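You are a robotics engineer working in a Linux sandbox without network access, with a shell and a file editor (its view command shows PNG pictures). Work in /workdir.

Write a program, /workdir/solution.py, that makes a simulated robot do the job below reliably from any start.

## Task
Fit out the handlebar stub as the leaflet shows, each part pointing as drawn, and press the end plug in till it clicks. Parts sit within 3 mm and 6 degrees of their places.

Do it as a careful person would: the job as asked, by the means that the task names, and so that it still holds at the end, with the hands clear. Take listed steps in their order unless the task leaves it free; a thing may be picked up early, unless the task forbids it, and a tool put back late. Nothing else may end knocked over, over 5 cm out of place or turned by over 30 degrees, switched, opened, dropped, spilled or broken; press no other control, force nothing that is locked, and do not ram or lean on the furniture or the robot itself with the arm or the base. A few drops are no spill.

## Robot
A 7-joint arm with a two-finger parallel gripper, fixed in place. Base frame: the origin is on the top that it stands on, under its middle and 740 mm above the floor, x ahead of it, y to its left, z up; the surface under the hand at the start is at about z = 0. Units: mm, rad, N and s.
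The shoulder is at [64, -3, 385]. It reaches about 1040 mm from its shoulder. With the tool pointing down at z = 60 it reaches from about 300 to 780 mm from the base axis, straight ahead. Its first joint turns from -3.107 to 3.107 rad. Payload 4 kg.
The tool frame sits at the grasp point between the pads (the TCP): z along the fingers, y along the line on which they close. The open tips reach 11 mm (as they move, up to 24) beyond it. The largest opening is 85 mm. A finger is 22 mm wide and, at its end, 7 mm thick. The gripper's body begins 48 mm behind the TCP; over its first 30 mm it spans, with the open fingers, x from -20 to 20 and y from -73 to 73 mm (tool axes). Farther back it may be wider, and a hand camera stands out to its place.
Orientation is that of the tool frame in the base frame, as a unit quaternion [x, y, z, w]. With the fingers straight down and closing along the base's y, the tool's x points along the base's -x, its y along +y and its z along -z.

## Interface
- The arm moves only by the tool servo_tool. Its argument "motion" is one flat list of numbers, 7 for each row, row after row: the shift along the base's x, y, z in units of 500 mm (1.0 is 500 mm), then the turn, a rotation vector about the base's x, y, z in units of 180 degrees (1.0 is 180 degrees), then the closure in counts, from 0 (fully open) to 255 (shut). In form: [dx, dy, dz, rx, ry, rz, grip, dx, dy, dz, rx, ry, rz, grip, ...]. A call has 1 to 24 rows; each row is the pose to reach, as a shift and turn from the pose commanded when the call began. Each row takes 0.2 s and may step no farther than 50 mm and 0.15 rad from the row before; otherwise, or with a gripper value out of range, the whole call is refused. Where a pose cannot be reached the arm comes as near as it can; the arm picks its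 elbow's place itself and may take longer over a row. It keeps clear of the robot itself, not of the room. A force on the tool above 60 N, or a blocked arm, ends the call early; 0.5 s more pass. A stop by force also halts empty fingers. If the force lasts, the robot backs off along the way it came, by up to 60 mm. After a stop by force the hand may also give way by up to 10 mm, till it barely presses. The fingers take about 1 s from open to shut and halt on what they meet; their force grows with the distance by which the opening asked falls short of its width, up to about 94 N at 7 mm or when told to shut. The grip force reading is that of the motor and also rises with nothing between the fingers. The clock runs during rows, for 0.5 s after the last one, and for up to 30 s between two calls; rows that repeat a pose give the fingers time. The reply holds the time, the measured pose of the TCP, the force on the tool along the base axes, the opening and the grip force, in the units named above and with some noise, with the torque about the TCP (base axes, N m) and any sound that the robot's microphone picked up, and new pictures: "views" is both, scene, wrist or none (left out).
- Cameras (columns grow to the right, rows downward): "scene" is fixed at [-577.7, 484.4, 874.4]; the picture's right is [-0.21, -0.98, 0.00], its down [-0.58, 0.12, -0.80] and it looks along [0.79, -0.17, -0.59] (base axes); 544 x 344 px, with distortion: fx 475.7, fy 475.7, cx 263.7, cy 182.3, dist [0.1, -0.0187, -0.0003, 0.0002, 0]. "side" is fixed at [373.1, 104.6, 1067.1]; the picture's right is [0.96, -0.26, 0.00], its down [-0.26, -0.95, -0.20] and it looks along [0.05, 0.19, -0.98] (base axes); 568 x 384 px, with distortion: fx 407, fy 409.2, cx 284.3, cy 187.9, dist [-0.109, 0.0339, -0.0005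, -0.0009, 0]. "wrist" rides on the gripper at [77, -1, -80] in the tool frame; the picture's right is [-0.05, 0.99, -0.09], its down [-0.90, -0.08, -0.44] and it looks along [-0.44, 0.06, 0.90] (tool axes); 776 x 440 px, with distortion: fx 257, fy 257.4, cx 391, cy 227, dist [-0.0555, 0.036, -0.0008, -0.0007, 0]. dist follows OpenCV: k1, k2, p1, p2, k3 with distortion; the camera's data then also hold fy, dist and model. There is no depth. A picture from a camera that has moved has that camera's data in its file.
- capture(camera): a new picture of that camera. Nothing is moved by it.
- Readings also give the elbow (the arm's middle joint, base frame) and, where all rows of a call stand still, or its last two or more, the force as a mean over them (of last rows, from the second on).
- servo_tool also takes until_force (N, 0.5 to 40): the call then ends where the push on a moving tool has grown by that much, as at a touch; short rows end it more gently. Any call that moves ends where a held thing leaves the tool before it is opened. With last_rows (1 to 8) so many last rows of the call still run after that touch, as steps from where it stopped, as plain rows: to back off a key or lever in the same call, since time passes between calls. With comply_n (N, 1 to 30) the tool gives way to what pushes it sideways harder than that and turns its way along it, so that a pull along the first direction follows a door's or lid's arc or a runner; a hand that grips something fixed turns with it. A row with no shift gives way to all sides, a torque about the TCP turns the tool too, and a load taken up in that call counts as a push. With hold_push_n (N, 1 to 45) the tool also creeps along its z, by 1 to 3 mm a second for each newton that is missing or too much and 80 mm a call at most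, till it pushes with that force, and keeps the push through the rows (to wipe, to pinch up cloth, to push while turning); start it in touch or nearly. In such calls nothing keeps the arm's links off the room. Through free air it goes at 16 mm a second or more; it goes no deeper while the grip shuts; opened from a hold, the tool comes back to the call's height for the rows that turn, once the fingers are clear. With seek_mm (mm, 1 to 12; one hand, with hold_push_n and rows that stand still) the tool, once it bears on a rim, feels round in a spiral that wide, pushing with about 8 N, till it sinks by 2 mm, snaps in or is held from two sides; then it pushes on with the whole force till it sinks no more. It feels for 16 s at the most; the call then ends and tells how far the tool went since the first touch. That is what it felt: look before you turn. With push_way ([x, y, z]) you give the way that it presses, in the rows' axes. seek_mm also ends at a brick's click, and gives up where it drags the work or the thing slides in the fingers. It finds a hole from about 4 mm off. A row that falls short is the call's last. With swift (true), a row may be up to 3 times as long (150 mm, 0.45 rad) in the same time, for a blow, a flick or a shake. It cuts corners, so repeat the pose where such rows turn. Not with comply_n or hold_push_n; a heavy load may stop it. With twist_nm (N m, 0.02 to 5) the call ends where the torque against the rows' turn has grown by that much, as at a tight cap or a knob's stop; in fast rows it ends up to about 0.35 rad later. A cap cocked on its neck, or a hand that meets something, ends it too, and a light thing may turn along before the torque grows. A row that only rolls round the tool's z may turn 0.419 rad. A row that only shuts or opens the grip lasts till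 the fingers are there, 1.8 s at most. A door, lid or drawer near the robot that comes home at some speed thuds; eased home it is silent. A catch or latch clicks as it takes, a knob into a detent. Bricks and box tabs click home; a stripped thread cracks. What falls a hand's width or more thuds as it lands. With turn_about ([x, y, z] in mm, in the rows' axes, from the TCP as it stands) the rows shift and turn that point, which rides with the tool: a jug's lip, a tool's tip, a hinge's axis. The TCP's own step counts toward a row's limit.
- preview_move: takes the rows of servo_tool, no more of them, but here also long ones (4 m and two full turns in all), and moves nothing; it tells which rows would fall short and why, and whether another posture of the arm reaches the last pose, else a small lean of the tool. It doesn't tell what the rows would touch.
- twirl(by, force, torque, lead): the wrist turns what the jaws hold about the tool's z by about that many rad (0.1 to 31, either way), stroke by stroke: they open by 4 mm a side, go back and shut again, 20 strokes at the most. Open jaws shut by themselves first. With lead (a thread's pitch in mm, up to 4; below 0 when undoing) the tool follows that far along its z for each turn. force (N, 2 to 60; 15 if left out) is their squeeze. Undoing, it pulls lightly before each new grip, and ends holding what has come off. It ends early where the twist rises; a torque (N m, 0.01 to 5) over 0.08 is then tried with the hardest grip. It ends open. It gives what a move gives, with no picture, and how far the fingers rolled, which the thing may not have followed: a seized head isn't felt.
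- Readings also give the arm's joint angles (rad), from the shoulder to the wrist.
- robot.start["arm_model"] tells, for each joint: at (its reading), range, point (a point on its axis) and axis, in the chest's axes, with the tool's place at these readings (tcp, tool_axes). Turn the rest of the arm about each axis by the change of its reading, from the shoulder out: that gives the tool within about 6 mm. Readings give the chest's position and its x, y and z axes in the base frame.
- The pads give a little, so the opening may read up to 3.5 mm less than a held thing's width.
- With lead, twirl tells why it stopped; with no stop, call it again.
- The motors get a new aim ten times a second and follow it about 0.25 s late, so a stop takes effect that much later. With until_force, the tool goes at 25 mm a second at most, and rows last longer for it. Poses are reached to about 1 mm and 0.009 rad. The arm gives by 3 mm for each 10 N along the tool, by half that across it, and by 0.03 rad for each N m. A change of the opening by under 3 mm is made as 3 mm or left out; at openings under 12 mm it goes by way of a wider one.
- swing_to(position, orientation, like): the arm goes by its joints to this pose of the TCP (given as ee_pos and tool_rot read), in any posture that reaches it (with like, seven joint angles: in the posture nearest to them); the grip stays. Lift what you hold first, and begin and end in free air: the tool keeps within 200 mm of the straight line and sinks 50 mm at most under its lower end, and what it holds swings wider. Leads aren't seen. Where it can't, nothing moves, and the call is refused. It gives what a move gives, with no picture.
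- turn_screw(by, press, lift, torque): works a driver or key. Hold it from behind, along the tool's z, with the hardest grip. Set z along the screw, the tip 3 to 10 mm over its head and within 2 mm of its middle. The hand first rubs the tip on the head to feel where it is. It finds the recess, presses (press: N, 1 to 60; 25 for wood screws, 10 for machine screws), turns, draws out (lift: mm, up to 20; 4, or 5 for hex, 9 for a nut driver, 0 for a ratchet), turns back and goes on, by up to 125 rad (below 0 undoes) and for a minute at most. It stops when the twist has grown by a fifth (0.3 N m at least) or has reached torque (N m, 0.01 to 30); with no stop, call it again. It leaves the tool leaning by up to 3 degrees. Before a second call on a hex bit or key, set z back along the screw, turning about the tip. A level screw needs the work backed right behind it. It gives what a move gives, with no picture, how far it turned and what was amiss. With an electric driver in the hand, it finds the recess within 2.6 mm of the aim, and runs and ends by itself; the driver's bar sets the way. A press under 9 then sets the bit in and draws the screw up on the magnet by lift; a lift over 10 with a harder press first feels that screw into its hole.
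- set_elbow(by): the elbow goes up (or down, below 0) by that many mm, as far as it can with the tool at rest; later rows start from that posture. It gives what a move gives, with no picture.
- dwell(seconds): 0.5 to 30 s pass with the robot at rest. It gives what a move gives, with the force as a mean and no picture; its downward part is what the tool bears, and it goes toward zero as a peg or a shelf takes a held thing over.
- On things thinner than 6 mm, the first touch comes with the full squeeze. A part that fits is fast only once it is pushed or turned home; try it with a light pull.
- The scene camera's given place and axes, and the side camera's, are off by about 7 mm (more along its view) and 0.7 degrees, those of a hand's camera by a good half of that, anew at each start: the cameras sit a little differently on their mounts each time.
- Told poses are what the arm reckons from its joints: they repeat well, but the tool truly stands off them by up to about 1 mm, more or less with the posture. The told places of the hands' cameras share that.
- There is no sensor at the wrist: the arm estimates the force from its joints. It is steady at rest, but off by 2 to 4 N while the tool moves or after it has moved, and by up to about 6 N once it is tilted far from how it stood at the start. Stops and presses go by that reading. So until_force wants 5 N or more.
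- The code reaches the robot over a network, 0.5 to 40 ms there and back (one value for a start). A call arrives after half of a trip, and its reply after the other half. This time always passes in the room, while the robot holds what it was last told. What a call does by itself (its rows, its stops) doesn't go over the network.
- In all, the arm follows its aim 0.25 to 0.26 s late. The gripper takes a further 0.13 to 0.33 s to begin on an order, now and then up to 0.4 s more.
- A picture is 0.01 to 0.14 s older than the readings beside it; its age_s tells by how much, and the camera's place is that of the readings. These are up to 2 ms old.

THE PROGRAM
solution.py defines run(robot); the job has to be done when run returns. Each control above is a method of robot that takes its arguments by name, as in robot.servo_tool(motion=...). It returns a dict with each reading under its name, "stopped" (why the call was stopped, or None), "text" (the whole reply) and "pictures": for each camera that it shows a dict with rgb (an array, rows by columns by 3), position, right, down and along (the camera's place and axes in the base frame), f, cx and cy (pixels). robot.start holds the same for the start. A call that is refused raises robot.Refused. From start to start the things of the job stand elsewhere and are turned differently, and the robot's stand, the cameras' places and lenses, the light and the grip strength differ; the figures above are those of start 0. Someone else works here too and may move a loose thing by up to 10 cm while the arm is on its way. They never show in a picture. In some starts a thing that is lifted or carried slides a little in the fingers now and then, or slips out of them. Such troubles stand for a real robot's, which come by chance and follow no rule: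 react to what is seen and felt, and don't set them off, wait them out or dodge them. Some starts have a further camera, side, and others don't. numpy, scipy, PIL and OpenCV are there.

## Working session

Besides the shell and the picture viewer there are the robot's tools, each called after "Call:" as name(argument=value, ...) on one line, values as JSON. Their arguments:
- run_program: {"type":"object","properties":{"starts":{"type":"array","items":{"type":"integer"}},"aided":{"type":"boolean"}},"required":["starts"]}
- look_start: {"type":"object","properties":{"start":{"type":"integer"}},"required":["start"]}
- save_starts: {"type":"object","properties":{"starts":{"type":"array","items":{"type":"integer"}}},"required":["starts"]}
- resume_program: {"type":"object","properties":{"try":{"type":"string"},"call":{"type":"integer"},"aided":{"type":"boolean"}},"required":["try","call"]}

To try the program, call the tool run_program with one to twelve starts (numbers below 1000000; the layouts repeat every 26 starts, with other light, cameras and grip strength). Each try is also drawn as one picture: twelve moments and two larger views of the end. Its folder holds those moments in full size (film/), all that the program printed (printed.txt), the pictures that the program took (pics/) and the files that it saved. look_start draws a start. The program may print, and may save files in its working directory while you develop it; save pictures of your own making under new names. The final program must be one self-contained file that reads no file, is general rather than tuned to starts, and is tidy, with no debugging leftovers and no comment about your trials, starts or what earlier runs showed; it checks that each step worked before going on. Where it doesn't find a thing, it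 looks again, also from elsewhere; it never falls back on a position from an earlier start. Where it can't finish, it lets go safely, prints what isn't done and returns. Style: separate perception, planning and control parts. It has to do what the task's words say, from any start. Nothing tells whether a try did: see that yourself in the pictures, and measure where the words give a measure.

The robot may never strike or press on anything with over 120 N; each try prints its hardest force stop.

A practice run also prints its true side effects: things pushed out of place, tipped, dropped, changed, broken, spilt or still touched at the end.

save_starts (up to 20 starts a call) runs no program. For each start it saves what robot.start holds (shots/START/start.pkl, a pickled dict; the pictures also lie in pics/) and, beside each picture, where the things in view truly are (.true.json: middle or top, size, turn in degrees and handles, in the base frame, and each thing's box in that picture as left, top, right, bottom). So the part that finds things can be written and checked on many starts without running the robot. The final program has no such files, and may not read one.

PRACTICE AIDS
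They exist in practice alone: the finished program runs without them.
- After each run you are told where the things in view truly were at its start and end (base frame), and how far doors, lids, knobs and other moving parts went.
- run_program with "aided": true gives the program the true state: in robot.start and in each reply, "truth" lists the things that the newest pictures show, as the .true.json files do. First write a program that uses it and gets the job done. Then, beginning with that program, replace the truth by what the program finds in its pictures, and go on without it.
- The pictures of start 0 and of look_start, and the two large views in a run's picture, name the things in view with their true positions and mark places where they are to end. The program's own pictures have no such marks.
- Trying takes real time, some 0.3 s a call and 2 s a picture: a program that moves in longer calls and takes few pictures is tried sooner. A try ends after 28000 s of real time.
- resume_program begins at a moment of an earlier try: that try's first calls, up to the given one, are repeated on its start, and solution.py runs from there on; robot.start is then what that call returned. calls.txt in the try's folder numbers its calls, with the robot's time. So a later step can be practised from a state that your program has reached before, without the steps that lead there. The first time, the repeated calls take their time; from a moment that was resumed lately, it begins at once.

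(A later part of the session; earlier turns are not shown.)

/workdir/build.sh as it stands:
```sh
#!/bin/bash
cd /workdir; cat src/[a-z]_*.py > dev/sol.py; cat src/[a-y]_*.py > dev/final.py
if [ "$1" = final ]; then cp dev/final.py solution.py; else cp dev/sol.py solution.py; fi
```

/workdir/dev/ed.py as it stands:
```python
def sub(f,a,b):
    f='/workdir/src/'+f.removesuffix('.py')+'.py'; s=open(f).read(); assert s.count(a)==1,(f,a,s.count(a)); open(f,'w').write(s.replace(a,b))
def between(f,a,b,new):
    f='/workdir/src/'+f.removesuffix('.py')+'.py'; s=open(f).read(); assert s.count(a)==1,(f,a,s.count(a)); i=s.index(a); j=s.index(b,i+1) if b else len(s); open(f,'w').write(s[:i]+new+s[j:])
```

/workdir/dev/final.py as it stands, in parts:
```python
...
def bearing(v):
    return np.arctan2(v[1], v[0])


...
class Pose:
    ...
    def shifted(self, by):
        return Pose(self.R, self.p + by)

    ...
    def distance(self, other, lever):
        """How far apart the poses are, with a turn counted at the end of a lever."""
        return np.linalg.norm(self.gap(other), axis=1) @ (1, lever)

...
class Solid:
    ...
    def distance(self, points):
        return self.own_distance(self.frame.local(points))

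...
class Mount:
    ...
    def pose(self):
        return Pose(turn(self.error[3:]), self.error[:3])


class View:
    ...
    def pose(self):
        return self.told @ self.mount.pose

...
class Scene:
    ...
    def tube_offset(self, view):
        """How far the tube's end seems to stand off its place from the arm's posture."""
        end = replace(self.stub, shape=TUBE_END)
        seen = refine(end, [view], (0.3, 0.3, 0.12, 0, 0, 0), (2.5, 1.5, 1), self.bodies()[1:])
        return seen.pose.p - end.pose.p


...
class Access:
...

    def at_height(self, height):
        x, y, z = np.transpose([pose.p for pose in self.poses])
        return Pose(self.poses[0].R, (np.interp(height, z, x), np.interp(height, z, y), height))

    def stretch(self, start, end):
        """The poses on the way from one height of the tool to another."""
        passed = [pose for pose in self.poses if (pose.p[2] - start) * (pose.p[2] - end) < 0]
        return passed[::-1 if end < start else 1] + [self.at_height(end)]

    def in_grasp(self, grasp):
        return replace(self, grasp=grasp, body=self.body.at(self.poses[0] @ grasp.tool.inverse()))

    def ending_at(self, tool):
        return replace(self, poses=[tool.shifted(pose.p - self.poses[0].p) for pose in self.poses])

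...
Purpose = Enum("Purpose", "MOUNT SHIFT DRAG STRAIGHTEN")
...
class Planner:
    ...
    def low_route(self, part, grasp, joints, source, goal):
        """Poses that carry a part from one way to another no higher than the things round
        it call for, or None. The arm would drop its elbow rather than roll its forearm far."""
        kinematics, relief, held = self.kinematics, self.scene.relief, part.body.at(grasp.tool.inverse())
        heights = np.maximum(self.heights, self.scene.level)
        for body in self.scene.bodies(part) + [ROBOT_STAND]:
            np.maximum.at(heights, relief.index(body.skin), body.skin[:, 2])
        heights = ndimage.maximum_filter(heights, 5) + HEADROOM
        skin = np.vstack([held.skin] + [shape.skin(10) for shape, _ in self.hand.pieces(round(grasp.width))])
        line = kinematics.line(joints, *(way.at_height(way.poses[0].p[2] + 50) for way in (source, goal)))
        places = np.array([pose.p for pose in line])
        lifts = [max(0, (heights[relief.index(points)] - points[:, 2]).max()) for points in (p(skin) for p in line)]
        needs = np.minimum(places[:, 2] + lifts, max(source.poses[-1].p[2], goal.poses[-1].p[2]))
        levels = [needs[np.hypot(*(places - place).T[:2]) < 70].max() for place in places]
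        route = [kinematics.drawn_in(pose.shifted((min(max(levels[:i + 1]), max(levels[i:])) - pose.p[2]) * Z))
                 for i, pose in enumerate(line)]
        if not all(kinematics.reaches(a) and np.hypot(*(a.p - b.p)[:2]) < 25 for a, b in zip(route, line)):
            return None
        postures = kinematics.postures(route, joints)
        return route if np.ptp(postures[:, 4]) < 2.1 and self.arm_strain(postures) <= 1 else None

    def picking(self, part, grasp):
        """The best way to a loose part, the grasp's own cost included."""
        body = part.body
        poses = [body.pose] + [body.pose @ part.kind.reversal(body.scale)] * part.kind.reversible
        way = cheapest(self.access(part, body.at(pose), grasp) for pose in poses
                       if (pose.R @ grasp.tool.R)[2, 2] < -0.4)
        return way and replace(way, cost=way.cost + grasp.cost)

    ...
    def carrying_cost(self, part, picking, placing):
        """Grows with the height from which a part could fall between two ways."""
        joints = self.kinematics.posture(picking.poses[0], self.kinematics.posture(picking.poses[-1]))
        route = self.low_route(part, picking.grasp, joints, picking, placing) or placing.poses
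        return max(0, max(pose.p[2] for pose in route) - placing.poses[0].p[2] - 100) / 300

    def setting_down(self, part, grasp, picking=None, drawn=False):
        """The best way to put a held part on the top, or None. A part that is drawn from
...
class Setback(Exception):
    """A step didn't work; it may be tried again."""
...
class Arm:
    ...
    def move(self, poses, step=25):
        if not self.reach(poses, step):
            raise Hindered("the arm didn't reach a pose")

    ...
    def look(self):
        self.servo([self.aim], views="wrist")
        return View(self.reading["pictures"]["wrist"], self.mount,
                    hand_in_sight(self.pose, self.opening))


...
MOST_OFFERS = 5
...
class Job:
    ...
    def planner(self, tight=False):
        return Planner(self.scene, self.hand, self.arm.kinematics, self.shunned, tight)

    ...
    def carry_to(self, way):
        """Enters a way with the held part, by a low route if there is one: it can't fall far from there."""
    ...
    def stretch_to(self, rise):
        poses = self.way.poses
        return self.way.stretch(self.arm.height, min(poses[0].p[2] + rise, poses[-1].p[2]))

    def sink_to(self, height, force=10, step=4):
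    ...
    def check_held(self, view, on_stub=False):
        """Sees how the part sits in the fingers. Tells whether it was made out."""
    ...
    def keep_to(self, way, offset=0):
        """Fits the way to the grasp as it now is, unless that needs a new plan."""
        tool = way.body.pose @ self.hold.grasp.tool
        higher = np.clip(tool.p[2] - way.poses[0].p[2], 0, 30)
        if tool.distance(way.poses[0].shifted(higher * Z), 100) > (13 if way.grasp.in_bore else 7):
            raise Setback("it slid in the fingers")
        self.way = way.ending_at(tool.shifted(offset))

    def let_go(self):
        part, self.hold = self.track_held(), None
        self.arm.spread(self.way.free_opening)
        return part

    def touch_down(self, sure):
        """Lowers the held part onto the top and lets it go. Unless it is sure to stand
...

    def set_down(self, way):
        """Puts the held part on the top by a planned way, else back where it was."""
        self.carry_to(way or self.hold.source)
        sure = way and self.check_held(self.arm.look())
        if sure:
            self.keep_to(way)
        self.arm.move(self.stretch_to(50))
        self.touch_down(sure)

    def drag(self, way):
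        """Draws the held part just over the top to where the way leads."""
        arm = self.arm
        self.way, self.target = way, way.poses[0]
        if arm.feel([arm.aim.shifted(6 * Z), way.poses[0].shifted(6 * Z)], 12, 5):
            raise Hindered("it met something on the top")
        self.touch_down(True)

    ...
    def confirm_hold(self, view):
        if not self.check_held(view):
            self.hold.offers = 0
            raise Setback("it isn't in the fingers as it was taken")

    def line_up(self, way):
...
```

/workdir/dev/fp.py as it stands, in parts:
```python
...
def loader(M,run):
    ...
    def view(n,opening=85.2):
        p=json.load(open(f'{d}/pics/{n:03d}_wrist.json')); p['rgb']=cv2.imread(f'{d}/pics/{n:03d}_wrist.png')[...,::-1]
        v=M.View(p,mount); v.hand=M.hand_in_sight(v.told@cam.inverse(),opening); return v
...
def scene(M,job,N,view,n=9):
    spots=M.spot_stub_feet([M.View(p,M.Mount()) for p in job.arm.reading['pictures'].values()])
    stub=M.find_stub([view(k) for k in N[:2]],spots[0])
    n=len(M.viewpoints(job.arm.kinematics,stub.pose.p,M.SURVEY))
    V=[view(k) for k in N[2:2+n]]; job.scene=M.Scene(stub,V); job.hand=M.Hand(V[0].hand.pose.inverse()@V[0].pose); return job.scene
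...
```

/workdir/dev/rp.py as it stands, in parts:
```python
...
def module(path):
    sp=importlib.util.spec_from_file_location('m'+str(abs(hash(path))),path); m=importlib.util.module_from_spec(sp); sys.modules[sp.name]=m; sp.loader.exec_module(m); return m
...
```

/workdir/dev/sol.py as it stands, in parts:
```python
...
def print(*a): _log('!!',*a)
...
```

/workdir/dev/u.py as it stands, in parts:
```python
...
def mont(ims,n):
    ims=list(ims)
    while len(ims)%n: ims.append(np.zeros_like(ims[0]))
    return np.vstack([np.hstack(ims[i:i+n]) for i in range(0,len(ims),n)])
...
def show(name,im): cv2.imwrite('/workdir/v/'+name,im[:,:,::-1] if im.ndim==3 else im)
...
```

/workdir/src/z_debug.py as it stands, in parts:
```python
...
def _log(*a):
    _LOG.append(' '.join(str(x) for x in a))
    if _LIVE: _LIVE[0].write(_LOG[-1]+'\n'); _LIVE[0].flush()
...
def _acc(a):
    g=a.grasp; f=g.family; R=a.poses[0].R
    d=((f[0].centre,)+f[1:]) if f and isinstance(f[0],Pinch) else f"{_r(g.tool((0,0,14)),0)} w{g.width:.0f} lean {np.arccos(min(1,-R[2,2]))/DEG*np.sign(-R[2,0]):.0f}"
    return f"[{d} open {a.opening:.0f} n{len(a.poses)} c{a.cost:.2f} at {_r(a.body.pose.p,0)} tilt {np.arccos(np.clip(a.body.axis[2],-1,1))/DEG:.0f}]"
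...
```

Call:
run_program(starts=[159,160])

```text
start 159: the program ran to its end; ended at 1450 s after 580 calls; force stops 0; side effects: none; picture: runs/097_start159/film.png
truly, at the start (base frame, mm): gear shifter middle [772.0, 362.0, 2.0], turned -46.0 degrees; brake lever middle [410.0, 378.0, 51.0], turned -71.0 degrees; brass bell middle [584.0, 287.0, 16.0], turned 109.0 degrees; lock ring middle [408.0, 149.0, 0.0], turned -72.0 degrees; rubber grip middle [323.0, 273.0, 46.0], turned -124.0 degrees; lock ring middle [545.0, 207.0, 0.0], turned 40.0 degrees; blue bar end middle [623.0, 56.0, 7.0], turned 157.0 degrees; end plug middle [467.0, 348.0, 7.0], turned 11.0 degrees; brass thumb nut middle [164.0, 243.0, 108.0], turned 2.0 degrees; clamping flange middle [164.0, 243.0, 95.0], turned 2.0 degrees; felt wheel middle [164.0, 243.0, 81.0], turned 2.0 degrees; handlebar leaflet middle [570.0, 555.0, 125.0], turned 4.0 degrees; worn wheel middle [164.0, 243.0, 62.0], turned 2.0 degrees; arbor shaft middle [164.0, 243.0, 59.0], turned 2.0 degrees
truly, at the end (base frame, mm): gear shifter middle [423.0, 262.0, 26.0], turned 3.0 degrees; brake lever middle [476.0, 264.0, 90.0], turned 0.0 degrees; brass bell middle [454.0, 250.0, 72.0], turned 3.0 degrees; lock ring middle [453.0, 264.0, 69.0], turned -128.0 degrees; rubber grip middle [453.0, 264.0, 126.0], turned -166.0 degrees; lock ring middle [454.0, 264.0, 182.0], turned 57.0 degrees; blue bar end middle [502.0, 265.0, 200.0], turned 1.0 degrees; end plug middle [454.0, 264.0, 213.0], turned -122.0 degrees; brass thumb nut middle [164.0, 243.0, 108.0], turned 2.0 degrees; clamping flange middle [164.0, 243.0, 95.0], turned 2.0 degrees; felt wheel middle [164.0, 243.0,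 81.0], turned 2.0 degrees; worn wheel middle [164.0, 243.0, 62.0], turned 2.0 degrees; arbor shaft middle [164.0, 243.0, 59.0], turned 2.0 degrees; handlebar leaflet middle [570.0, 555.0, 125.0], turned 4.0 degrees
Step 1, gear shifter: things aren't where they were.
Step 1, gear shifter: things aren't where they were.
Step 7, bar end: it slipped out of the fingers.
Step 7, bar end: it slipped out of the fingers.
Step 7, bar end: it slipped out of the fingers.
All parts are fitted and the plug has clicked.

start 160: the program ran to its end; ended at 941 s after 377 calls; force stops 0; side effects: none; picture: runs/097_start160/film.png
truly, at the start (base frame, mm): gear shifter middle [551.0, 324.0, 5.0], turned -109.0 degrees; brake lever middle [385.0, 304.0, 51.0], turned 75.0 degrees; brass bell middle [603.0, 76.0, 18.0], turned -151.0 degrees; lock ring middle [300.0, 197.0, 3.0], turned -68.0 degrees; rubber grip middle [667.0, 415.0, 46.0], turned -143.0 degrees; lock ring middle [670.0, 258.0, 3.0], turned 176.0 degrees; blue bar end middle [478.0, 155.0, 10.0], turned -24.0 degrees; end plug middle [326.0, 260.0, 10.0], turned -102.0 degrees; brass thumb nut middle [170.0, 249.0, 116.0], turned 4.0 degrees; clamping flange middle [170.0, 249.0, 102.0], turned 4.0 degrees; felt wheel middle [170.0, 249.0, 87.0], turned 4.0 degrees; worn wheel middle [170.0, 249.0, 68.0], turned 4.0 degrees; arbor shaft middle [170.0, 249.0, 65.0], turned 4.0 degrees
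truly, at the end (base frame, mm): gear shifter middle [430.0, 277.0, 27.0], turned 3.0 degrees; brake lever middle [479.0, 279.0, 87.0], turned 3.0 degrees; brass bell middle [459.0, 266.0, 70.0], turned 3.0 degrees; lock ring middle [458.0, 278.0, 174.0], turned 175.0 degrees; rubber grip middle [458.0, 278.0, 121.0], turned 91.0 degrees; lock ring middle [458.0, 278.0, 68.0], turned 29.0 degrees; blue bar end middle [504.0, 281.0, 190.0], turned 3.0 degrees; end plug middle [459.0, 278.0, 202.0], turned -8.0 degrees; brass thumb nut middle [170.0, 249.0, 116.0], turned 4.0 degrees; clamping flange middle [170.0, 249.0, 102.0], turned 4.0 degrees; felt wheel middle [170.0, 249.0, 87.0], turned 4.0 degrees; worn wheel middle [170.0, 249.0, 68.0], turned 4.0 degrees; arbor shaft middle [170.0, 249.0, 65.0], turned 4.0 degrees; handlebar leaflet middle [574.0, 596.0, 122.0], turned 3.0 degrees
All parts are fitted and the plug has clicked.
```

View /workdir/runs/096_start156/film.png

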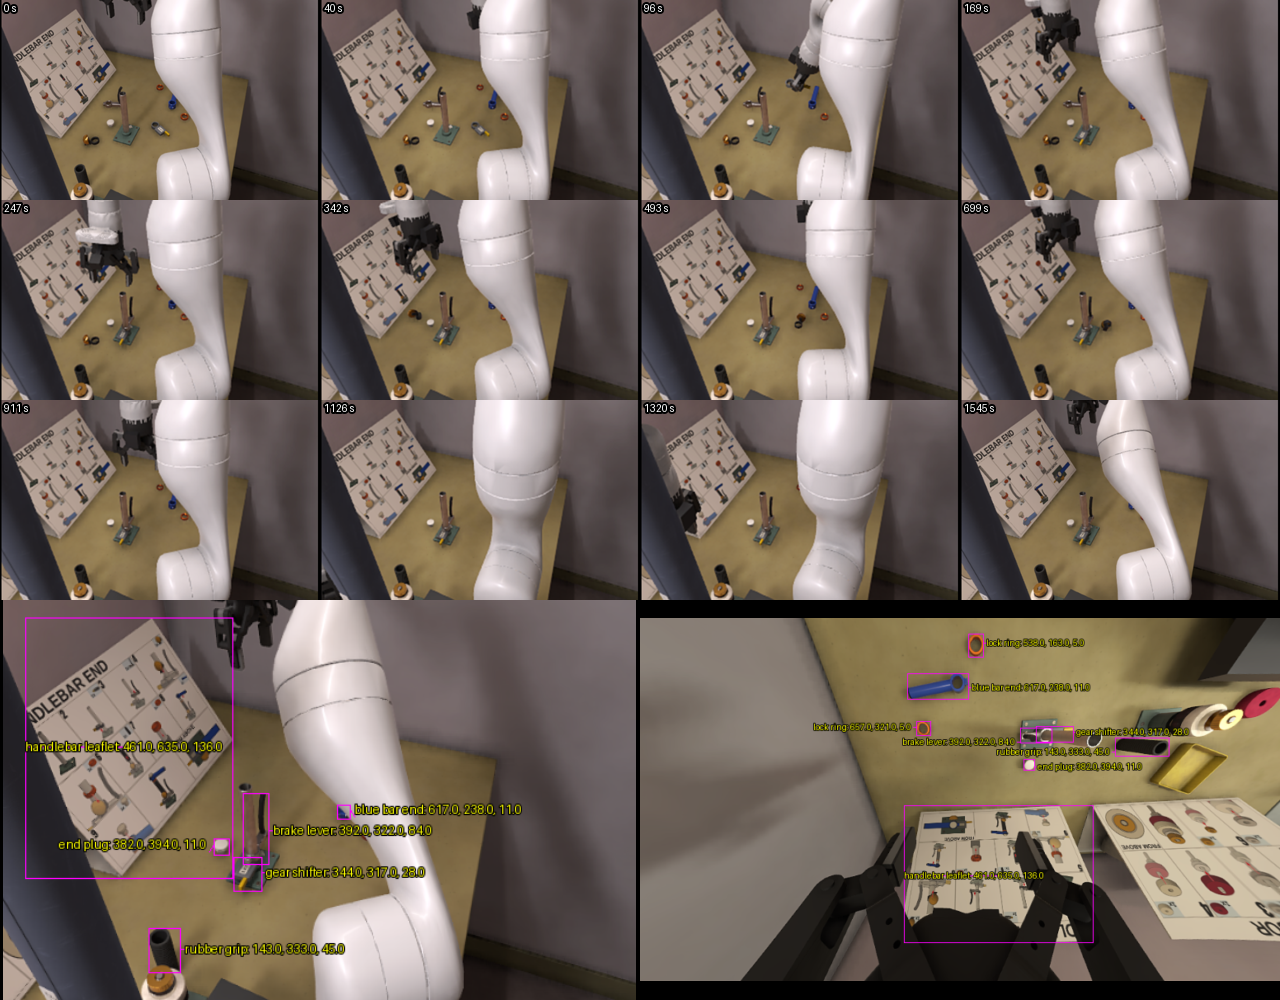

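Call:
save_starts(starts=[156])

```text
shots/156: start.pkl, pics/000_scene.true.json, pics/000_wrist.true.json, pics/000_side.true.json
```

```bash
cd /workdir/dev && cat > poses.py <<'E'
from fp import *
M=module('/workdir/dev/final.py'); job,N,view=loader(M,sys.argv[1])
for n in N:
    t=view(n).hand.pose
    if int(sys.argv[2])<=n<int(sys.argv[3]): print(n,*t.p.round().astype(int),'y',round(np.degrees(M.bearing(t.R[:,0]))),'l',round(np.degrees(np.arccos(-t.R[2,2]))*-np.sign(t.R[2,0])),end=' | ')
E
python poses.py 096_start156 100 1000
```

```text
101 491 410 98 y 112 l -10 | 108 423 325 315 y -174 l -10 | 110 424 325 299 y -174 l -10 | 113 423 325 286 y -174 l -10 | 122 294 297 312 y -164 l -5 | 126 390 397 312 y 76 l -5 | 130 428 264 312 y -44 l -5 | 135 278 423 235 y -49 l -15 | 137 279 423 134 y -49 l -15 | 139 279 424 75 y -50 l -15 | 141 278 424 36 y -50 l -15 | 154 294 298 312 y -164 l -5 | 158 390 397 312 y 76 l -5 | 162 428 263 312 y -44 l -5 | 169 216 397 329 y -163 l -4 | 172 262 485 329 y 107 l -4 | 176 350 438 329 y 17 l -4 | 179 303 350 329 y -73 l -4 | 184 391 468 225 y -31 l -10 | 186 391 469 124 y -30 l -10 | 188 390 469 64 y -30 l -10 | 190 390 469 25 y -30 l -10 | 198 407 189 173 y 145 l 45 | 204 469 238 289 y -110 l 47 | 216 411 260 329 y 165 l -4 | 219 497 310 329 y 75 l -4 | 222 547 224 329 y -15 l -4 | 226 460 174 329 y -105 l -4 | 233 448 235 225 y 180 l 45 | 235 449 236 124 y 180 l 45 | 238 449 236 65 y 180 l 45 | 240 448 236 26 y 180 l 45 | 250 294 297 312 y -164 l -5 | 254 391 397 312 y 76 l -5 | 257 428 264 312 y -44 l -5 | 264 375 268 329 y 168 l -4 | 267 457 323 329 y 78 l -4 | 270 512 240 329 y -11 l -4 | 273 430 185 329 y -102 l -4 | 280 513 385 227 y 60 l -25 | 282 512 385 127 y 60 l -25 | 284 512 385 67 y 60 l -26 | 286 513 385 28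 y 59 l -27 | 294 414 164 76 y -109 l 35 | 302 293 298 312 y -164 l -5 | 307 390 397 312 y 76 l -5 | 310 428 264 312 y -44 l -5 | 316 341 195 329 y 161 l -4 | 319 429 239 329 y 72 l -4 | 323 473 149 329 y -19 l -4 | 326 384 106 329 y -109 l -4 | 330 419 260 254 y -56 l 5 | 332 420 260 154 y -56 l 5 | 335 419 260 94 y -56 l 6 | 337 419 259 54 y -58 l 8 | 341 436 168 99 y -31 l 42 | 348 294 298 312 y -164 l -5 | 353 391 397 312 y 76 l -5 | 356 428 264 312 y -44 l -5 | 364 426 328 331 y -171 l -11 | 367 426 328 231 y -171 l -11 | 370 425 328 171 y -171 l -11 | 372 426 329 131 y -171 l -11 | 374 426 329 131 y -171 l -12 | 380 294 297 311 y -165 l -5 | 384 391 397 312 y 76 l -5 | 387 429 264 312 y -44 l -5 | 394 242 207 329 y 173 l -4 | 397 319 270 329 y 83 l -4 | 400 381 191 329 y -6 l -4 | 403 303 130 329 y -97 l -4 | 411 217 276 344 y -164 l -10 | 413 356 324 299 y 166 l -1 | 415 256 431 344 y 136 l -10 | 417 410 474 344 y 76 l -10 | 419 381 330 299 y 46 l -1 | 421 525 363 344 y 16 l -10 | 423 486 208 344 y -44 l -10 | 425 375 305 299 y -74 l -1 | 427 331 164 344 y -104 l -10 | 435 533 337 329 y 165 l -4 | 438 618 388 329 y 75 l -4 | 441 669 301 329 y -14 l -4 | 444 583 251 329 y -104 l -4 | 451 416 512 328 y -175 l -5 | 457 537 506 329 y 6 l -4 | 460 493 448 329 y -84 l -4 | 468 -29 295 329 y 142 l -4 | 471 70 308 329 y 53 l -4 | 477 217 276 343 y -164 l -10 | 479 357 323 298 y 166 l -1 | 481 256 431 344 y 136 l -10 | 483 410 475 344 y 76 l -10 | 485 382 330 299 y 46 l -1 | 487 525 363 344 y 16 l -10 | 489 485 208 344 y -44 l -10 | 491 375 305 299 y -74 l -1 | 493 331 164 344 y -104 l -10 | 501 517 408 329 y 172 l -4 | 504 584 457 329 y 82 l -4 | 507 643 379 329 y -8 l -4 | 510 578 329 328 y -98 l -4 | 518 342 531 329 y -168 l -4 | 523 476 557 329 y 12 l -4 | 526 426 477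 329 y -78 l -4 | 533 -11 297 329 y 139 l -4 | 537 88 304 329 y 49 l -4 | 540 95 205 329 y -41 l -4 | 547 216 276 344 y -164 l -10 | 549 356 323 299 y 166 l -1 | 551 256 431 344 y 136 l -10 | 553 410 475 344 y 76 l -10 | 555 381 330 299 y 46 l -1 | 557 525 363 344 y 16 l -10 | 559 486 208 344 y -44 l -10 | 561 375 305 299 y -74 l -1 | 563 331 164 344 y -104 l -10 | 571 68 286 255 y 108 l 25 | 575 25 331 329 y 133 l -4 | 578 124 327 329 y 42 l -4 | 581 119 227 329 y -47 l -4 | 588 216 276 344 y -164 l -10 | 590 357 324 299 y 166 l -1 | 592 256 431 343 y 136 l -10 | 594 410 474 344 y 76 l -10 | 596 382 330 299 y 46 l -1 | 598 525 363 344 y 16 l -10 | 601 486 208 344 y -44 l -10 | 603 375 305 298 y -74 l -1 | 605 331 164 344 y -104 l -10 | 612 477 469 329 y 179 l -4 | 615 527 515 329 y 89 l -4 | 618 593 446 329 y -1 l -4 | 621 545 397 329 y -91 l -4 | 
```

```bash
cd /workdir/dev && python - <<'E'
from fp import *
d='/workdir/runs/096_start156/pics/'
ims=[]
for n in (190,198,204,240,286,294,337,341,348,353,356,400):
    im=cv2.imread(d+f'{n:03d}_wrist.png'); im=(255*(im/255.)**0.7).astype(np.uint8)[:,100:676]
    cv2.putText(im,str(n),(4,26),0,0.9,(0,255,255),2); ims.append(cv2.resize(im,None,fx=0.75,fy=0.75)[...,::-1])
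show('a.jpg',mont(ims,4))
E
sed -n 305,335p /workdir/runs/096_start156/calls.txt | tr '\n' ';'
```

```text
305 825.8 s swing_to;306 826.5 s servo_tool;307 830.0 s swing_to;308 833.6 s swing_to;309 834.3 s servo_tool;310 839.1 s swing_to;311 842.2 s swing_to;312 845.2 s swing_to;313 848.3 s swing_to;314 851.4 s swing_to;315 853.5 s servo_tool;316 855.8 s servo_tool;317 856.5 s servo_tool;318 862.2 s servo_tool;319 863.1 s servo_tool;320 863.8 s servo_tool;321 867.9 s servo_tool;322 868.6 s servo_tool;323 871.6 s servo_tool;324 872.4 s servo_tool;325 874.3 s servo_tool;326 875.0 s servo_tool;327 877.5 s servo_tool;328 879.1 s servo_tool;329 882.8 s servo_tool;330 884.9 s servo_tool;331 887.0 s swing_to;332 887.8 s servo_tool;333 890.5 s swing_to;334 893.2 s swing_to;335 895.9 s swing_to;
```

View /workdir/v/a.jpg

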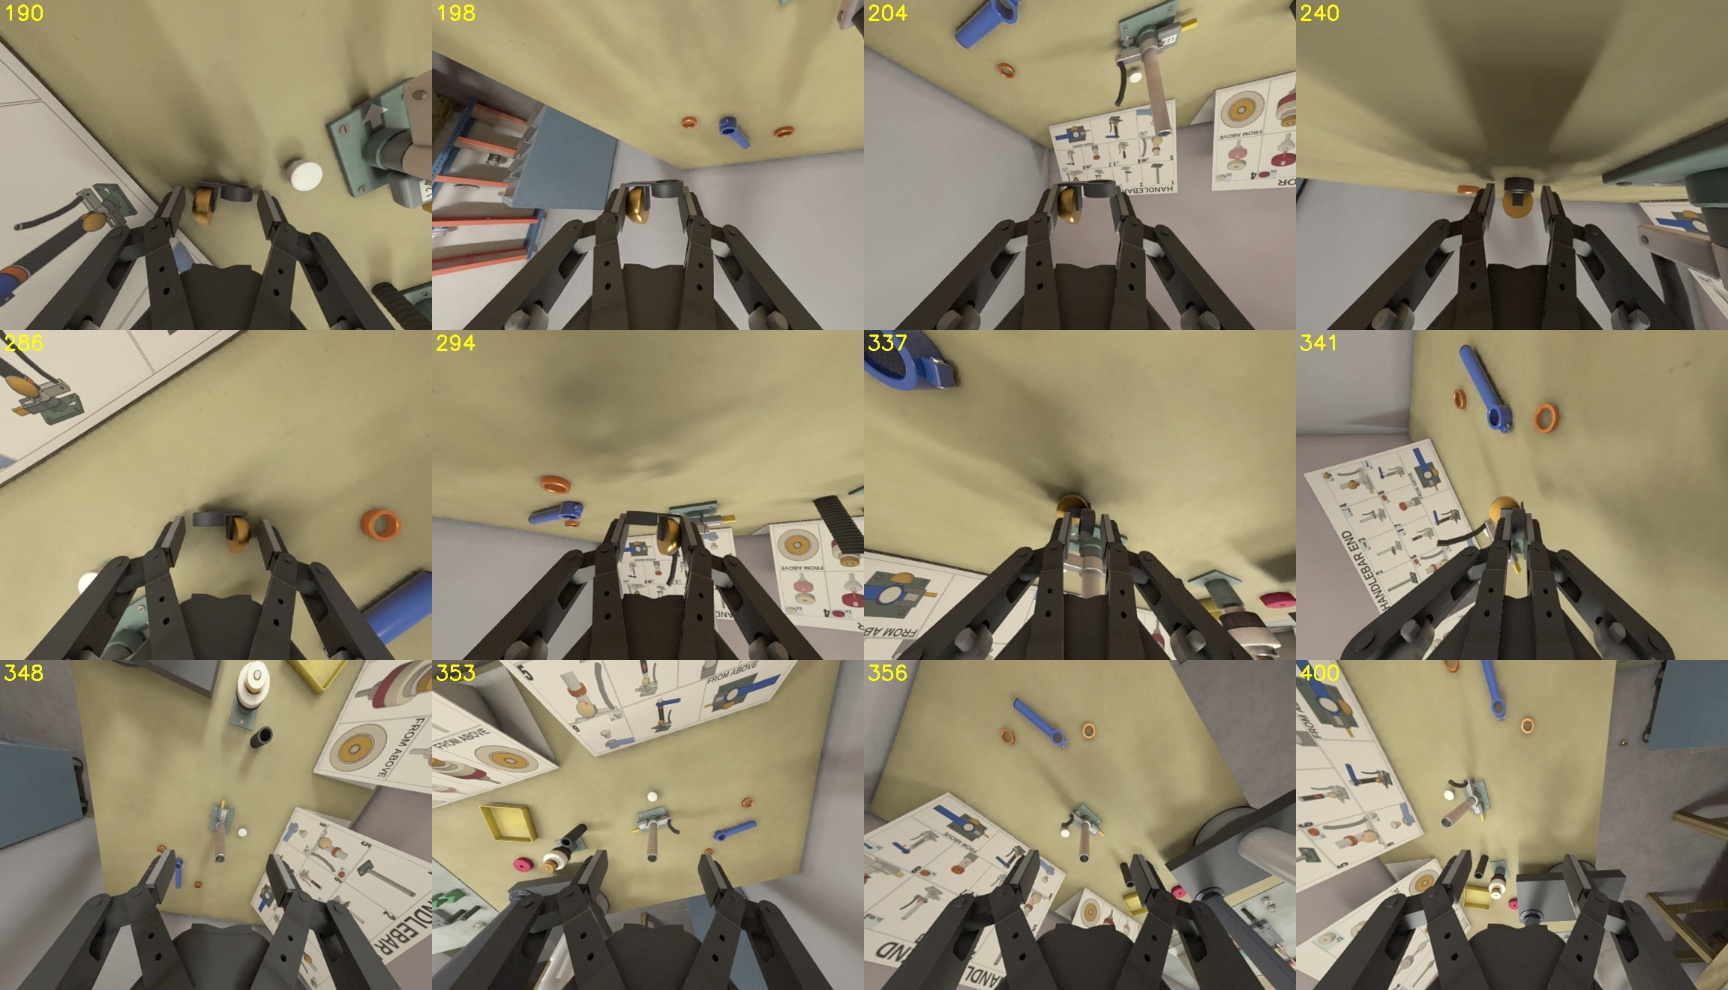

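```bash
cd /workdir && cp -r src dev/src_v3 && grep -n "setting_down\|carrying_cost\|low_route\|keep_to\|stretch_to" src/*.py | cut -c1-170; cat src/z_debug.py | sed -n 1,140p | cut -c1-200
```

```text
src/h_plan.py:425:    def low_route(self, part, grasp, joints, source, goal):
src/h_plan.py:543:    def carrying_cost(self, part, picking, placing):
src/h_plan.py:546:        route = self.low_route(part, picking.grasp, joints, picking, placing) or placing.poses
src/h_plan.py:549:    def setting_down(self, part, grasp, picking=None, drawn=False):
src/h_plan.py:561:                    cost += self.carrying_cost(part, picking, way) if picking and not drawn else 0
src/h_plan.py:578:            moves = (Move(purpose, part, way, self.setting_down(part, way.grasp, way, purpose is Purpose.DRAG))
src/p_job.py:122:        route = source and self.planner().low_route(hold.part, hold.grasp, arm.joints, source, way)
src/p_job.py:128:    def stretch_to(self, rise):
src/p_job.py:156:                arm.move(self.stretch_to(rise))
src/p_job.py:157:            elif arm.feel(self.stretch_to(rise)) and arm.height > self.way.poses[0].p[2] + 2.5:
src/p_job.py:192:            arm.move(self.stretch_to(10), 2)
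src/p_job.py:222:    def keep_to(self, way, offset=0):
src/p_job.py:239:        early = arm.feel(self.stretch_to(3)) or arm.feel(self.stretch_to(-1), 6, 0.5)
src/p_job.py:253:            self.keep_to(way)
src/p_job.py:254:        self.arm.move(self.stretch_to(50))
src/p_job.py:278:            arm.move(self.stretch_to(rim + gap), 12)
src/p_job.py:281:            self.keep_to(way, scene.tube_offset(view))
src/p_job.py:282:        arm.move(self.stretch_to(rim + 4), 3)
src/p_job.py:370:            self.set_down(planner.setting_down(hold.part, hold.grasp))
src/z_debug.py:59:_wrap(Planner,'low_route',None,lambda s,r,c,t,*a:_tb.extract_stack()[-3].name=='carry_to' and _log('    route',r and (len(r),[round(p.p[2]) for p in r[:


# ---- dev only ----
import pickle as _pk, time as _tm, traceback as _tb
_LOG=[]; _REC=[]
_LIVE=[]
def _log(*a):
    _LOG.append(' '.join(str(x) for x in a))
    if _LIVE: _LIVE[0].write(_LOG[-1]+'\n'); _LIVE[0].flush()
def _r(x,n=1): return np.round(np.asarray(x,float),n).tolist()
class _Proxy:
    def __init__(s,robot):
        s._r=robot; s.Refused=robot.Refused; s.start=robot.start; _REC.append(('start',{},s._strip(robot.start))); s.n=0
    def _strip(s,r):
        r=dict(r); r['pictures']={k:dict(p,rgb=cv2.imencode('.png',np.ascontiguousarray(p['rgb']),[cv2.IMWRITE_PNG_COMPRESSION,1])[1]) for k,p in r.get('pictures',{}).items()}; return r
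    def __getattr__(s,name):
        def f(**k):
            try: r=getattr(s._r,name)(**k)
            except s.Refused as e: _REC.append((name,k,str(e))); _log('      REFUSED',name,e); raise
            s.n+=1
            _REC.append((name,k,s._strip(r)))
            o={a:b for a,b in k.items() if a not in('motion','views','position','orientation','like','push_way')}
            m=k.get('motion'); st=r['stopped']
            _log(f"      #{s.n} {r['time_s']:.0f}s {name[:5]}",(f"{len(m)//7}r {_r(np.array(m[-7:-4])*500)}" if m else ''),*o.values(),'->',_r(r['ee_pos']),'F',_r(r['wrist_force'],0),'w',r['grip_width
            return r
        return f
def _wrap(cls,name,before=None,after=None):
    g=getattr(cls,name)
    def f(self,*a,**k):
        c=before(self,*a,**k) if before else None
        t=_tm.process_time(); r=g(self,*a,**k)
        if after: after(self,r,c,_tm.process_time()-t,*a,**k)
        return r
    setattr(cls,name,f)
def _b(b): return None if b is None else f"{_r(b.pose.p)} yaw {bearing(b.pose.R[:,0])/DEG:.1f} up {_r(b.pose.R[2],2)}"
def _acc(a):
    g=a.grasp; f=g.family; R=a.poses[0].R
    d=((f[0].centre,)+f[1:]) if f and isinstance(f[0],Pinch) else f"{_r(g.tool((0,0,14)),0)} w{g.width:.0f} lean {np.arccos(min(1,-R[2,2]))/DEG*np.sign(-R[2,0]):.0f}"
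    return f"[{d} open {a.opening:.0f} n{len(a.poses)} c{a.cost:.2f} at {_r(a.body.pose.p,0)} tilt {np.arccos(np.clip(a.body.axis[2],-1,1))/DEG:.0f}]"
def _err(part,b):
    T=[t for t in next((r[2]['truth'] for r in _REC[::-1] if not isinstance(r[2],str) and r[2].get('truth')),[]) if t['name'].endswith(part.kind.name)]
    if not T or b is None: return ''
    c=(b.corners.min(0)+b.corners.max(0))/2; t=min(T,key=lambda t:np.linalg.norm(t['centre']-c))
    return f" | err {_r(c-t['centre'])} yaw {0 if part.kind.round else wrap(bearing(b.pose.R[:,0])-t['yaw']*DEG)/DEG:.1f} tilt {np.arccos(np.clip(b.axis[2],-1,1))/DEG:.0f}/{t.get('tilt')}"
def _sh(self,r,b0,t,part,views,play,frame=None,**k):
    known=self.bodies(part); b=part.body; d,s=b0.pose.gap(b.pose); R=frame.R if frame else np.eye(3)
    _log('    follow',{PUSHED:"pushed",SQUASHED:"pushed",STANDING:'top',LYING:'lying',IN_HAND:'hand',BY_BORE:'hand',ON_STUB:'stub'}[play],part.kind.name,'' if r else 'LOST','d',_r(d@R),'rot',_r(s@R/DE
         f"off {b.pose.p[2]-self.seat(part).pose.p[2]:.1f} {self.yaw_on_stub(b)/DEG:.1f} merit {self.search_for(part,views,False).merit(b):.2f}" if play is ON_STUB else '',_err(part,b))
def _mv(s,r,c,t,p): _log('PLAN',*((r.part.kind.name,{'MOUNT':'stub','STRAIGHTEN':'stub'}.get(r.purpose.name,r.purpose.name),_acc(r.picking),_acc(r.placing)) if r else ['NONE']),f'{t:.1f}s')
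_wrap(Scene,'follow',lambda s,p,*a,**k:p.body,_sh)
_wrap(Scene,'tube_offset',None,lambda s,r,c,t,*a:_log('    tube',_r(r,2)))
_wrap(Scene,'forget',lambda s,p:_log('    forget',p.kind.name))
_wrap(Scene,'locate',None,lambda s,r,c,t,p,v,*a:_log('    locate',p.kind.name,_b(r),r and round(s.search_for(p,v).merit(r),2),f'{t:.1f}s',_err(p,r)))
_wrap(Scene,'locate_on_stub',None,lambda s,r,c,t,p,v,*a:_log('    locate on stub',p.kind.name,_b(r),f'{t:.1f}s',_err(p,r)))
_wrap(Scene,'__init__',None,lambda s,r,c,t,st,v:_log('scene',_b(s.stub),round(s.stub.scale,3),'top',_r(s.tube_top[2]),'mount',_r(v[0].mount.error[:3]),f'{t:.0f}s'))
_wrap(Planner,'next_move',None,_mv)
_wrap(Planner,'straightening',lambda s,p:_log('STRAIGHTEN',p.kind.name),_mv)
_wrap(Job,'line_up',None,lambda s,r,c,t,*a:_log('    rim',_r(r),'end',_r(s.way.poses[0].p)))
_wrap(Planner,'low_route',None,lambda s,r,c,t,*a:_tb.extract_stack()[-3].name=='carry_to' and _log('    route',r and (len(r),[round(p.p[2]) for p in r[::max(1,len(r)//8)]+r[-1:]]),f'{t:.1f}s'))
_wrap(Job,'set_down',lambda s,w:_log('    set_down',w and _acc(w)))
_print=print
def print(*a): _log('!!',*a)
_run=run
def run(robot):
    import resource
    _LIVE.append(open('log.txt','w'))
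    try: _run(_Proxy(robot))
    except Exception: print(_tb.format_exc()[-900:])
    finally: _log('MB',resource.getrusage(0).ru_maxrss//1000,'cpu',round(_tm.process_time())); _pk.dump(_REC,open('rec.pkl','wb'))
```

```bash
cd /workdir && python - <<'E'
import sys
sys.path.insert(0,'/workdir/dev')
from ed import *
sub('h_plan.py','''    def at_height(self, height):
''','''    def height_after(self, rise):
        return min(self.poses[0].p[2] + rise, self.poses[-1].p[2])

    def at_height(self, height):
''')
sub('h_plan.py','way.at_height(way.poses[0].p[2] + 50) for','way.at_height(way.height_after(50)) for')
sub('h_plan.py','''        """Grows with the height from which a part could fall between two ways."""''',
'''        """Grows with the route between two ways, and with the height from which a part could fall."""''')
sub('h_plan.py','''        return max(0, max(pose.p[2] for pose in route) - placing.poses[0].p[2] - 100) / 300
''','''        return (len(route) + max(0, max(pose.p[2] for pose in route) - placing.height_after(100))) / 300
''')
sub('h_plan.py','''    def setting_down(self, part, grasp, picking=None, drawn=False):
        """The best way to put a held part on the top, or None. A part that is drawn from
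        where it was picked needs a free track."""
        release, best = self.release(part, grasp), None
''','''    def setting_down(self, part, picking, drawn=False):
        """The best way to put a part on the top that comes by another, or None. A part
        that is drawn from where it was picked needs a free track."""
        grasp, best = picking.grasp, None
        release = self.release(part, grasp)
''')
sub('h_plan.py','cost += self.carrying_cost(part, picking, way) if picking and not drawn else 0','cost += 0 if drawn else self.carrying_cost(part, picking, way)')
sub('h_plan.py','self.setting_down(part, way.grasp, way, purpose is Purpose.DRAG)','self.setting_down(part, way, purpose is Purpose.DRAG)')
sub('p_job.py','''        poses = self.way.poses
        return self.way.stretch(self.arm.height, min(poses[0].p[2] + rise, poses[-1].p[2]))
''','''        return self.way.stretch(self.arm.height, self.way.height_after(rise))
''')
between('p_job.py','    def keep_to(self','    def let_go(self','''    def keep_to(self, way, offset=0):
        """Fits the way to the grasp as it now is. Tells whether that could be done without a new plan."""
        tool = way.body.pose @ self.hold.grasp.tool
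        higher = np.clip(tool.p[2] - way.poses[0].p[2], 0, 30)
        near = tool.distance(way.poses[0].shifted(higher * Z), 100) <= (13 if way.grasp.in_bore else 7)
        if near:
            self.way = way.ending_at(tool.shifted(offset))
        return near

''')
between('p_job.py','    def set_down(self','    def drag(self','''    def set_down(self, way, plans_left=MOST_OFFERS):
        """Puts the held part on the top by a planned way, else back where it was. One that
        has slid in the fingers is kept low while the way is planned anew."""
        hold = self.hold
        self.carry_to(way or hold.source)
        seen = way and self.check_held(self.arm.look())
        sure = seen and self.keep_to(way)
        if seen and not sure and plans_left:
            self.set_down(self.planner().setting_down(hold.part, way.in_grasp(hold.grasp)), plans_left - 1)
        else:
            self.arm.move(self.stretch_to(50))
            self.touch_down(sure)

''')
sub('p_job.py','''            self.keep_to(way, scene.tube_offset(view))
''','''            if not self.keep_to(way, scene.tube_offset(view)):
                raise Setback("it slid in the fingers")
''')
sub('p_job.py','''            hold.offers = 0
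            self.set_down(planner.setting_down(hold.part, hold.grasp))
''','''            hold.offers, self.way = 0, replace(hold.source, grasp=hold.grasp, poses=[self.arm.aim])
            self.set_down(planner.setting_down(hold.part, self.way))
''')
sub('z_debug.py',"lambda s,w:_log('    set_down',w and _acc(w))","lambda s,w,*a:_log('    set_down',w and _acc(w),*a)")
E
cat dev/ed.py; ./build.sh; diff dev/final_v3.py dev/final.py
```

```text
def sub(f,a,b):
    f='/workdir/src/'+f.removesuffix('.py')+'.py'; s=open(f).read(); assert s.count(a)==1,(f,a,s.count(a)); open(f,'w').write(s.replace(a,b))
def between(f,a,b,new):
    f='/workdir/src/'+f.removesuffix('.py')+'.py'; s=open(f).read(); assert s.count(a)==1,(f,a,s.count(a)); i=s.index(a); j=s.index(b,i+1) if b else len(s); open(f,'w').write(s[:i]+new+s[j:])
1658a1659,1661
>     def height_after(self, rise):
>         return min(self.poses[0].p[2] + rise, self.poses[-1].p[2])
> 
1824c1827
<         line = kinematics.line(joints, *(way.at_height(way.poses[0].p[2] + 50) for way in (source, goal)))
---
>         line = kinematics.line(joints, *(way.at_height(way.height_after(50)) for way in (source, goal)))
1934c1937
<         """Grows with the height from which a part could fall between two ways."""
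---
>         """Grows with the route between two ways, and with the height from which a part could fall."""
1937c1940
<         return max(0, max(pose.p[2] for pose in route) - placing.poses[0].p[2] - 100) / 300
---
>         return (len(route) + max(0, max(pose.p[2] for pose in route) - placing.height_after(100))) / 300
1939,1942c1942,1946
<     def setting_down(self, part, grasp, picking=None, drawn=False):
<         """The best way to put a held part on the top, or None. A part that is drawn from
<         where it was picked needs a free track."""
<         release, best = self.release(part, grasp), None
---
>     def setting_down(self, part, picking, drawn=False):
>         """The best way to put a part on the top that comes by another, or None. A part
>         that is drawn from where it was picked needs a free track."""
>         grasp, best = picking.grasp, None
>         release = self.release(part, grasp)
1951c1955
<                     cost += self.carrying_cost(part, picking, way) if picking and not drawn else 0
---
>                     cost += 0 if drawn else self.carrying_cost(part, picking, way)
1968c1972
<             moves = (Move(purpose, part, way, self.setting_down(part, way.grasp, way, purpose is Purpose.DRAG))
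---
>             moves = (Move(purpose, part, way, self.setting_down(part, way, purpose is Purpose.DRAG))
2304,2305c2308
<         poses = self.way.poses
<         return self.way.stretch(self.arm.height, min(poses[0].p[2] + rise, poses[-1].p[2]))
---
>         return self.way.stretch(self.arm.height, self.way.height_after(rise))
2398c2401
<         """Fits the way to the grasp as it now is, unless that needs a new plan."""
---
>         """Fits the way to the grasp as it now is. Tells whether that could be done without a new plan."""
2401,2403c2404,2407
<         if tool.distance(way.poses[0].shifted(higher * Z), 100) > (13 if way.grasp.in_bore else 7):
<             raise Setback("it slid in the fingers")
<         self.way = way.ending_at(tool.shifted(offset))
---
>         near = tool.distance(way.poses[0].shifted(higher * Z), 100) <= (13 if way.grasp.in_bore else 7)
>         if near:
>             self.way = way.ending_at(tool.shifted(offset))
>         return near
2423,2430c2427,2438
<     def set_down(self, way):
<         """Puts the held part on the top by a planned way, else back where it was."""
<         self.carry_to(way or self.hold.source)
<         sure = way and self.check_held(self.arm.look())
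<         if sure:
<             self.keep_to(way)
<         self.arm.move(self.stretch_to(50))
<         self.touch_down(sure)
---
>     def set_down(self, way, plans_left=MOST_OFFERS):
>         """Puts the held part on the top by a planned way, else back where it was. One that
>         has slid in the fingers is kept low while the way is planned anew."""
>         hold = self.hold
>         self.carry_to(way or hold.source)
>         seen = way and self.check_held(self.arm.look())
>         sure = seen and self.keep_to(way)
>         if seen and not sure and plans_left:
>             self.set_down(self.planner().setting_down(hold.part, way.in_grasp(hold.grasp)), plans_left - 1)
>         else:
>             self.arm.move(self.stretch_to(50))
>             self.touch_down(sure)
2456c2464,2465
<             self.keep_to(way, scene.tube_offset(view))
---
>             if not self.keep_to(way, scene.tube_offset(view)):
>                 raise Setback("it slid in the fingers")
2544,2545c2553,2554
<             hold.offers = 0
<             self.set_down(planner.setting_down(hold.part, hold.grasp))
---
>             hold.offers, self.way = 0, replace(hold.source, grasp=hold.grasp, poses=[self.arm.aim])
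>             self.set_down(planner.setting_down(hold.part, self.way))
```

Call:
run_program(starts=[156,95,90,99], aided=true)

```text
start 156: the program ran to its end; ended at 1192 s after 496 calls; force stops 0; side effects: none; picture: runs/099_start156/film.png
truly, at the start (base frame, mm): gear shifter middle [436.0, 219.0, 7.0], turned 64.0 degrees; brake lever middle [479.0, 441.0, 50.0], turned -68.0 degrees; brass bell middle [288.0, 412.0, 19.0], turned -139.0 degrees; lock ring middle [657.0, 321.0, 5.0], turned -64.0 degrees; rubber grip middle [143.0, 333.0, 45.0], turned 31.0 degrees; lock ring middle [538.0, 163.0, 5.0], turned 38.0 degrees; blue bar end middle [617.0, 238.0, 11.0], turned 12.0 degrees; end plug middle [382.0, 394.0, 11.0], turned -112.0 degrees
truly, at the end (base frame, mm): gear shifter middle [344.0, 318.0, 28.0], turned 6.0 degrees; brake lever middle [391.0, 323.0, 84.0], turned 6.0 degrees; brass bell middle [373.0, 308.0, 68.0], turned 8.0 degrees; lock ring middle [371.0, 320.0, 166.0], turned 61.0 degrees; rubber grip middle [371.0, 320.0, 116.0], turned 172.0 degrees; lock ring middle [371.0, 320.0, 66.0], turned -128.0 degrees; blue bar end middle [414.0, 324.0, 182.0], turned 5.0 degrees; end plug middle [371.0, 320.0, 193.0], turned 167.0 degrees; brass thumb nut middle [83.0, 282.0, 110.0], turned 6.0 degrees; clamping flange middle [83.0, 282.0, 97.0], turned 6.0 degrees; felt wheel middle [83.0, 282.0, 83.0], turned 6.0 degrees; worn wheel middle [83.0, 282.0, 65.0], turned 6.0 degrees; handlebar leaflet middle [461.0, 635.0, 136.0], turned 5.0 degrees; arbor shaft middle [83.0, 282.0, 62.0], turned 6.0 degrees

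start 95: the program ran to its end; ended at 1131 s after 462 calls; force stops 0; side effects: none; picture: runs/099_start95/film.png
truly, at the start (base frame, mm): gear shifter middle [781.0, 123.0, 0.0], turned -54.0 degrees; brake lever middle [501.0, 192.0, 42.0], turned -33.0 degrees; brass bell middle [544.0, 108.0, 12.0], turned -87.0 degrees; lock ring middle [468.0, 357.0, -2.0], turned 19.0 degrees; rubber grip middle [388.0, 355.0, 37.0], turned -163.0 degrees; lock ring middle [597.0, 303.0, -2.0], turned 158.0 degrees; blue bar end middle [629.0, 221.0, 4.0], turned 50.0 degrees; end plug middle [431.0, 249.0, 4.0], turned -5.0 degrees
truly, at the end (base frame, mm): gear shifter middle [493.0, 257.0, 20.0], turned -3.0 degrees; brake lever middle [538.0, 256.0, 75.0], turned -2.0 degrees; brass bell middle [518.0, 245.0, 60.0], turned -6.0 degrees; lock ring middle [519.0, 256.0, 57.0], turned -74.0 degrees; rubber grip middle [519.0, 256.0, 106.0], turned 141.0 degrees; lock ring middle [519.0, 256.0, 154.0], turned 139.0 degrees; blue bar end middle [561.0, 255.0, 169.0], turned -2.0 degrees; end plug middle [519.0, 256.0, 180.0], turned 53.0 degrees; brass thumb nut middle [229.0, 257.0, 110.0], turned -2.0 degrees; clamping flange middle [229.0, 257.0, 96.0], turned -2.0 degrees; felt wheel middle [229.0, 257.0, 82.0], turned -2.0 degrees; worn wheel middle [229.0, 257.0, 63.0], turned -2.0 degrees; arbor shaft middle [229.0, 257.0, 60.0], turned -2.0 degrees; handlebar leaflet middle [689.0, 536.0, 137.0], turned -4.0 degrees

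start 90: the program ran to its end; ended at 1036 s after 416 calls; force stops 0; side effects: none; picture: runs/099_start90/film.png
truly, at the start (base frame, mm): gear shifter middle [615.0, 605.0, 1.0], turned 19.0 degrees; brake lever middle [449.0, 388.0, 50.0], turned -21.0 degrees; brass bell middle [572.0, 503.0, 15.0], turned -42.0 degrees; lock ring middle [506.0, 677.0, -1.0], turned -19.0 degrees; rubber grip middle [260.0, 515.0, 45.0], turned 11.0 degrees; lock ring middle [360.0, 597.0, -1.0], turned -178.0 degrees; blue bar end middle [288.0, 331.0, 6.0], turned -41.0 degrees; end plug middle [563.0, 371.0, 6.0], turned 165.0 degrees; brass thumb nut middle [204.0, 289.0, 113.0], turned 43.0 degrees
truly, at the end (base frame, mm): gear shifter middle [388.0, 473.0, 25.0], turned 42.0 degrees; brake lever middle [427.0, 508.0, 89.0], turned 42.0 degrees; brass bell middle [419.0, 482.0, 71.0], turned 41.0 degrees; lock ring middle [410.0, 493.0, 68.0], turned 179.0 degrees; rubber grip middle [411.0, 493.0, 125.0], turned -120.0 degrees; lock ring middle [410.0, 493.0, 182.0], turned -136.0 degrees; blue bar end middle [447.0, 526.0, 200.0], turned 42.0 degrees; end plug middle [410.0, 493.0, 212.0], turned 73.0 degrees; brass thumb nut middle [204.0, 289.0, 113.0], turned 43.0 degrees; clamping flange middle [204.0, 289.0, 99.0], turned 43.0 degrees; felt wheel middle [204.0, 289.0, 85.0], turned 43.0 degrees; worn wheel middle [204.0, 289.0, 65.0], turned 43.0 degrees; arbor shaft middle [204.0, 289.0, 62.0], turned 43.0 degrees

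start 99: the program ran to its end; ended at 1568 s after 608 calls; force stops 0; side effects: none; picture: runs/099_start99/film.png
truly, at the start (base frame, mm): gear shifter middle [512.0, 561.0, 4.0], turned -67.0 degrees; brake lever middle [318.0, 493.0, 53.0], turned 145.0 degrees; brass bell middle [333.0, 592.0, 17.0], turned -93.0 degrees; lock ring middle [556.0, 446.0, 2.0], turned -74.0 degrees; rubber grip middle [359.0, 351.0, 48.0], turned -112.0 degrees; lock ring middle [498.0, 647.0, 2.0], turned -27.0 degrees; blue bar end middle [215.0, 434.0, 9.0], turned 117.0 degrees; end plug middle [477.0, 414.0, 9.0], turned -24.0 degrees; brass thumb nut middle [196.0, 330.0, 105.0], turned 42.0 degrees; clamping flange middle [196.0, 330.0, 93.0], turned 42.0 degrees; felt wheel middle [196.0, 330.0, 79.0], turned 42.0 degrees; worn wheel middle [196.0, 330.0, 61.0], turned 42.0 degrees; arbor leaflet middle [-107.0, 486.0, 120.0], turned 42.0 degrees
truly, at the end (base frame, mm): gear shifter middle [382.0, 511.0, 28.0], turned 43.0 degrees; brake lever middle [422.0, 547.0, 92.0], turned 41.0 degrees; brass bell middle [414.0, 521.0, 74.0], turned 40.0 degrees; lock ring middle [404.0, 532.0, 71.0], turned -43.0 degrees; rubber grip middle [405.0, 532.0, 128.0], turned -69.0 degrees; lock ring middle [405.0, 532.0, 184.0], turned -56.0 degrees; blue bar end middle [441.0, 565.0, 202.0], turned 42.0 degrees; end plug middle [405.0, 532.0, 214.0], turned 10.0 degrees; brass thumb nut middle [196.0, 330.0, 105.0], turned 42.0 degrees; clamping flange middle [196.0, 330.0, 93.0], turned 42.0 degrees; felt wheel middle [196.0, 330.0, 79.0], turned 42.0 degrees; worn wheel middle [196.0, 330.0, 61.0], turned 42.0 degrees; arbor shaft middle [196.0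, 330.0, 59.0], turned 42.0 degrees; handlebar leaflet middle [329.0, 807.0, 120.0], turned 44.0 degrees
```

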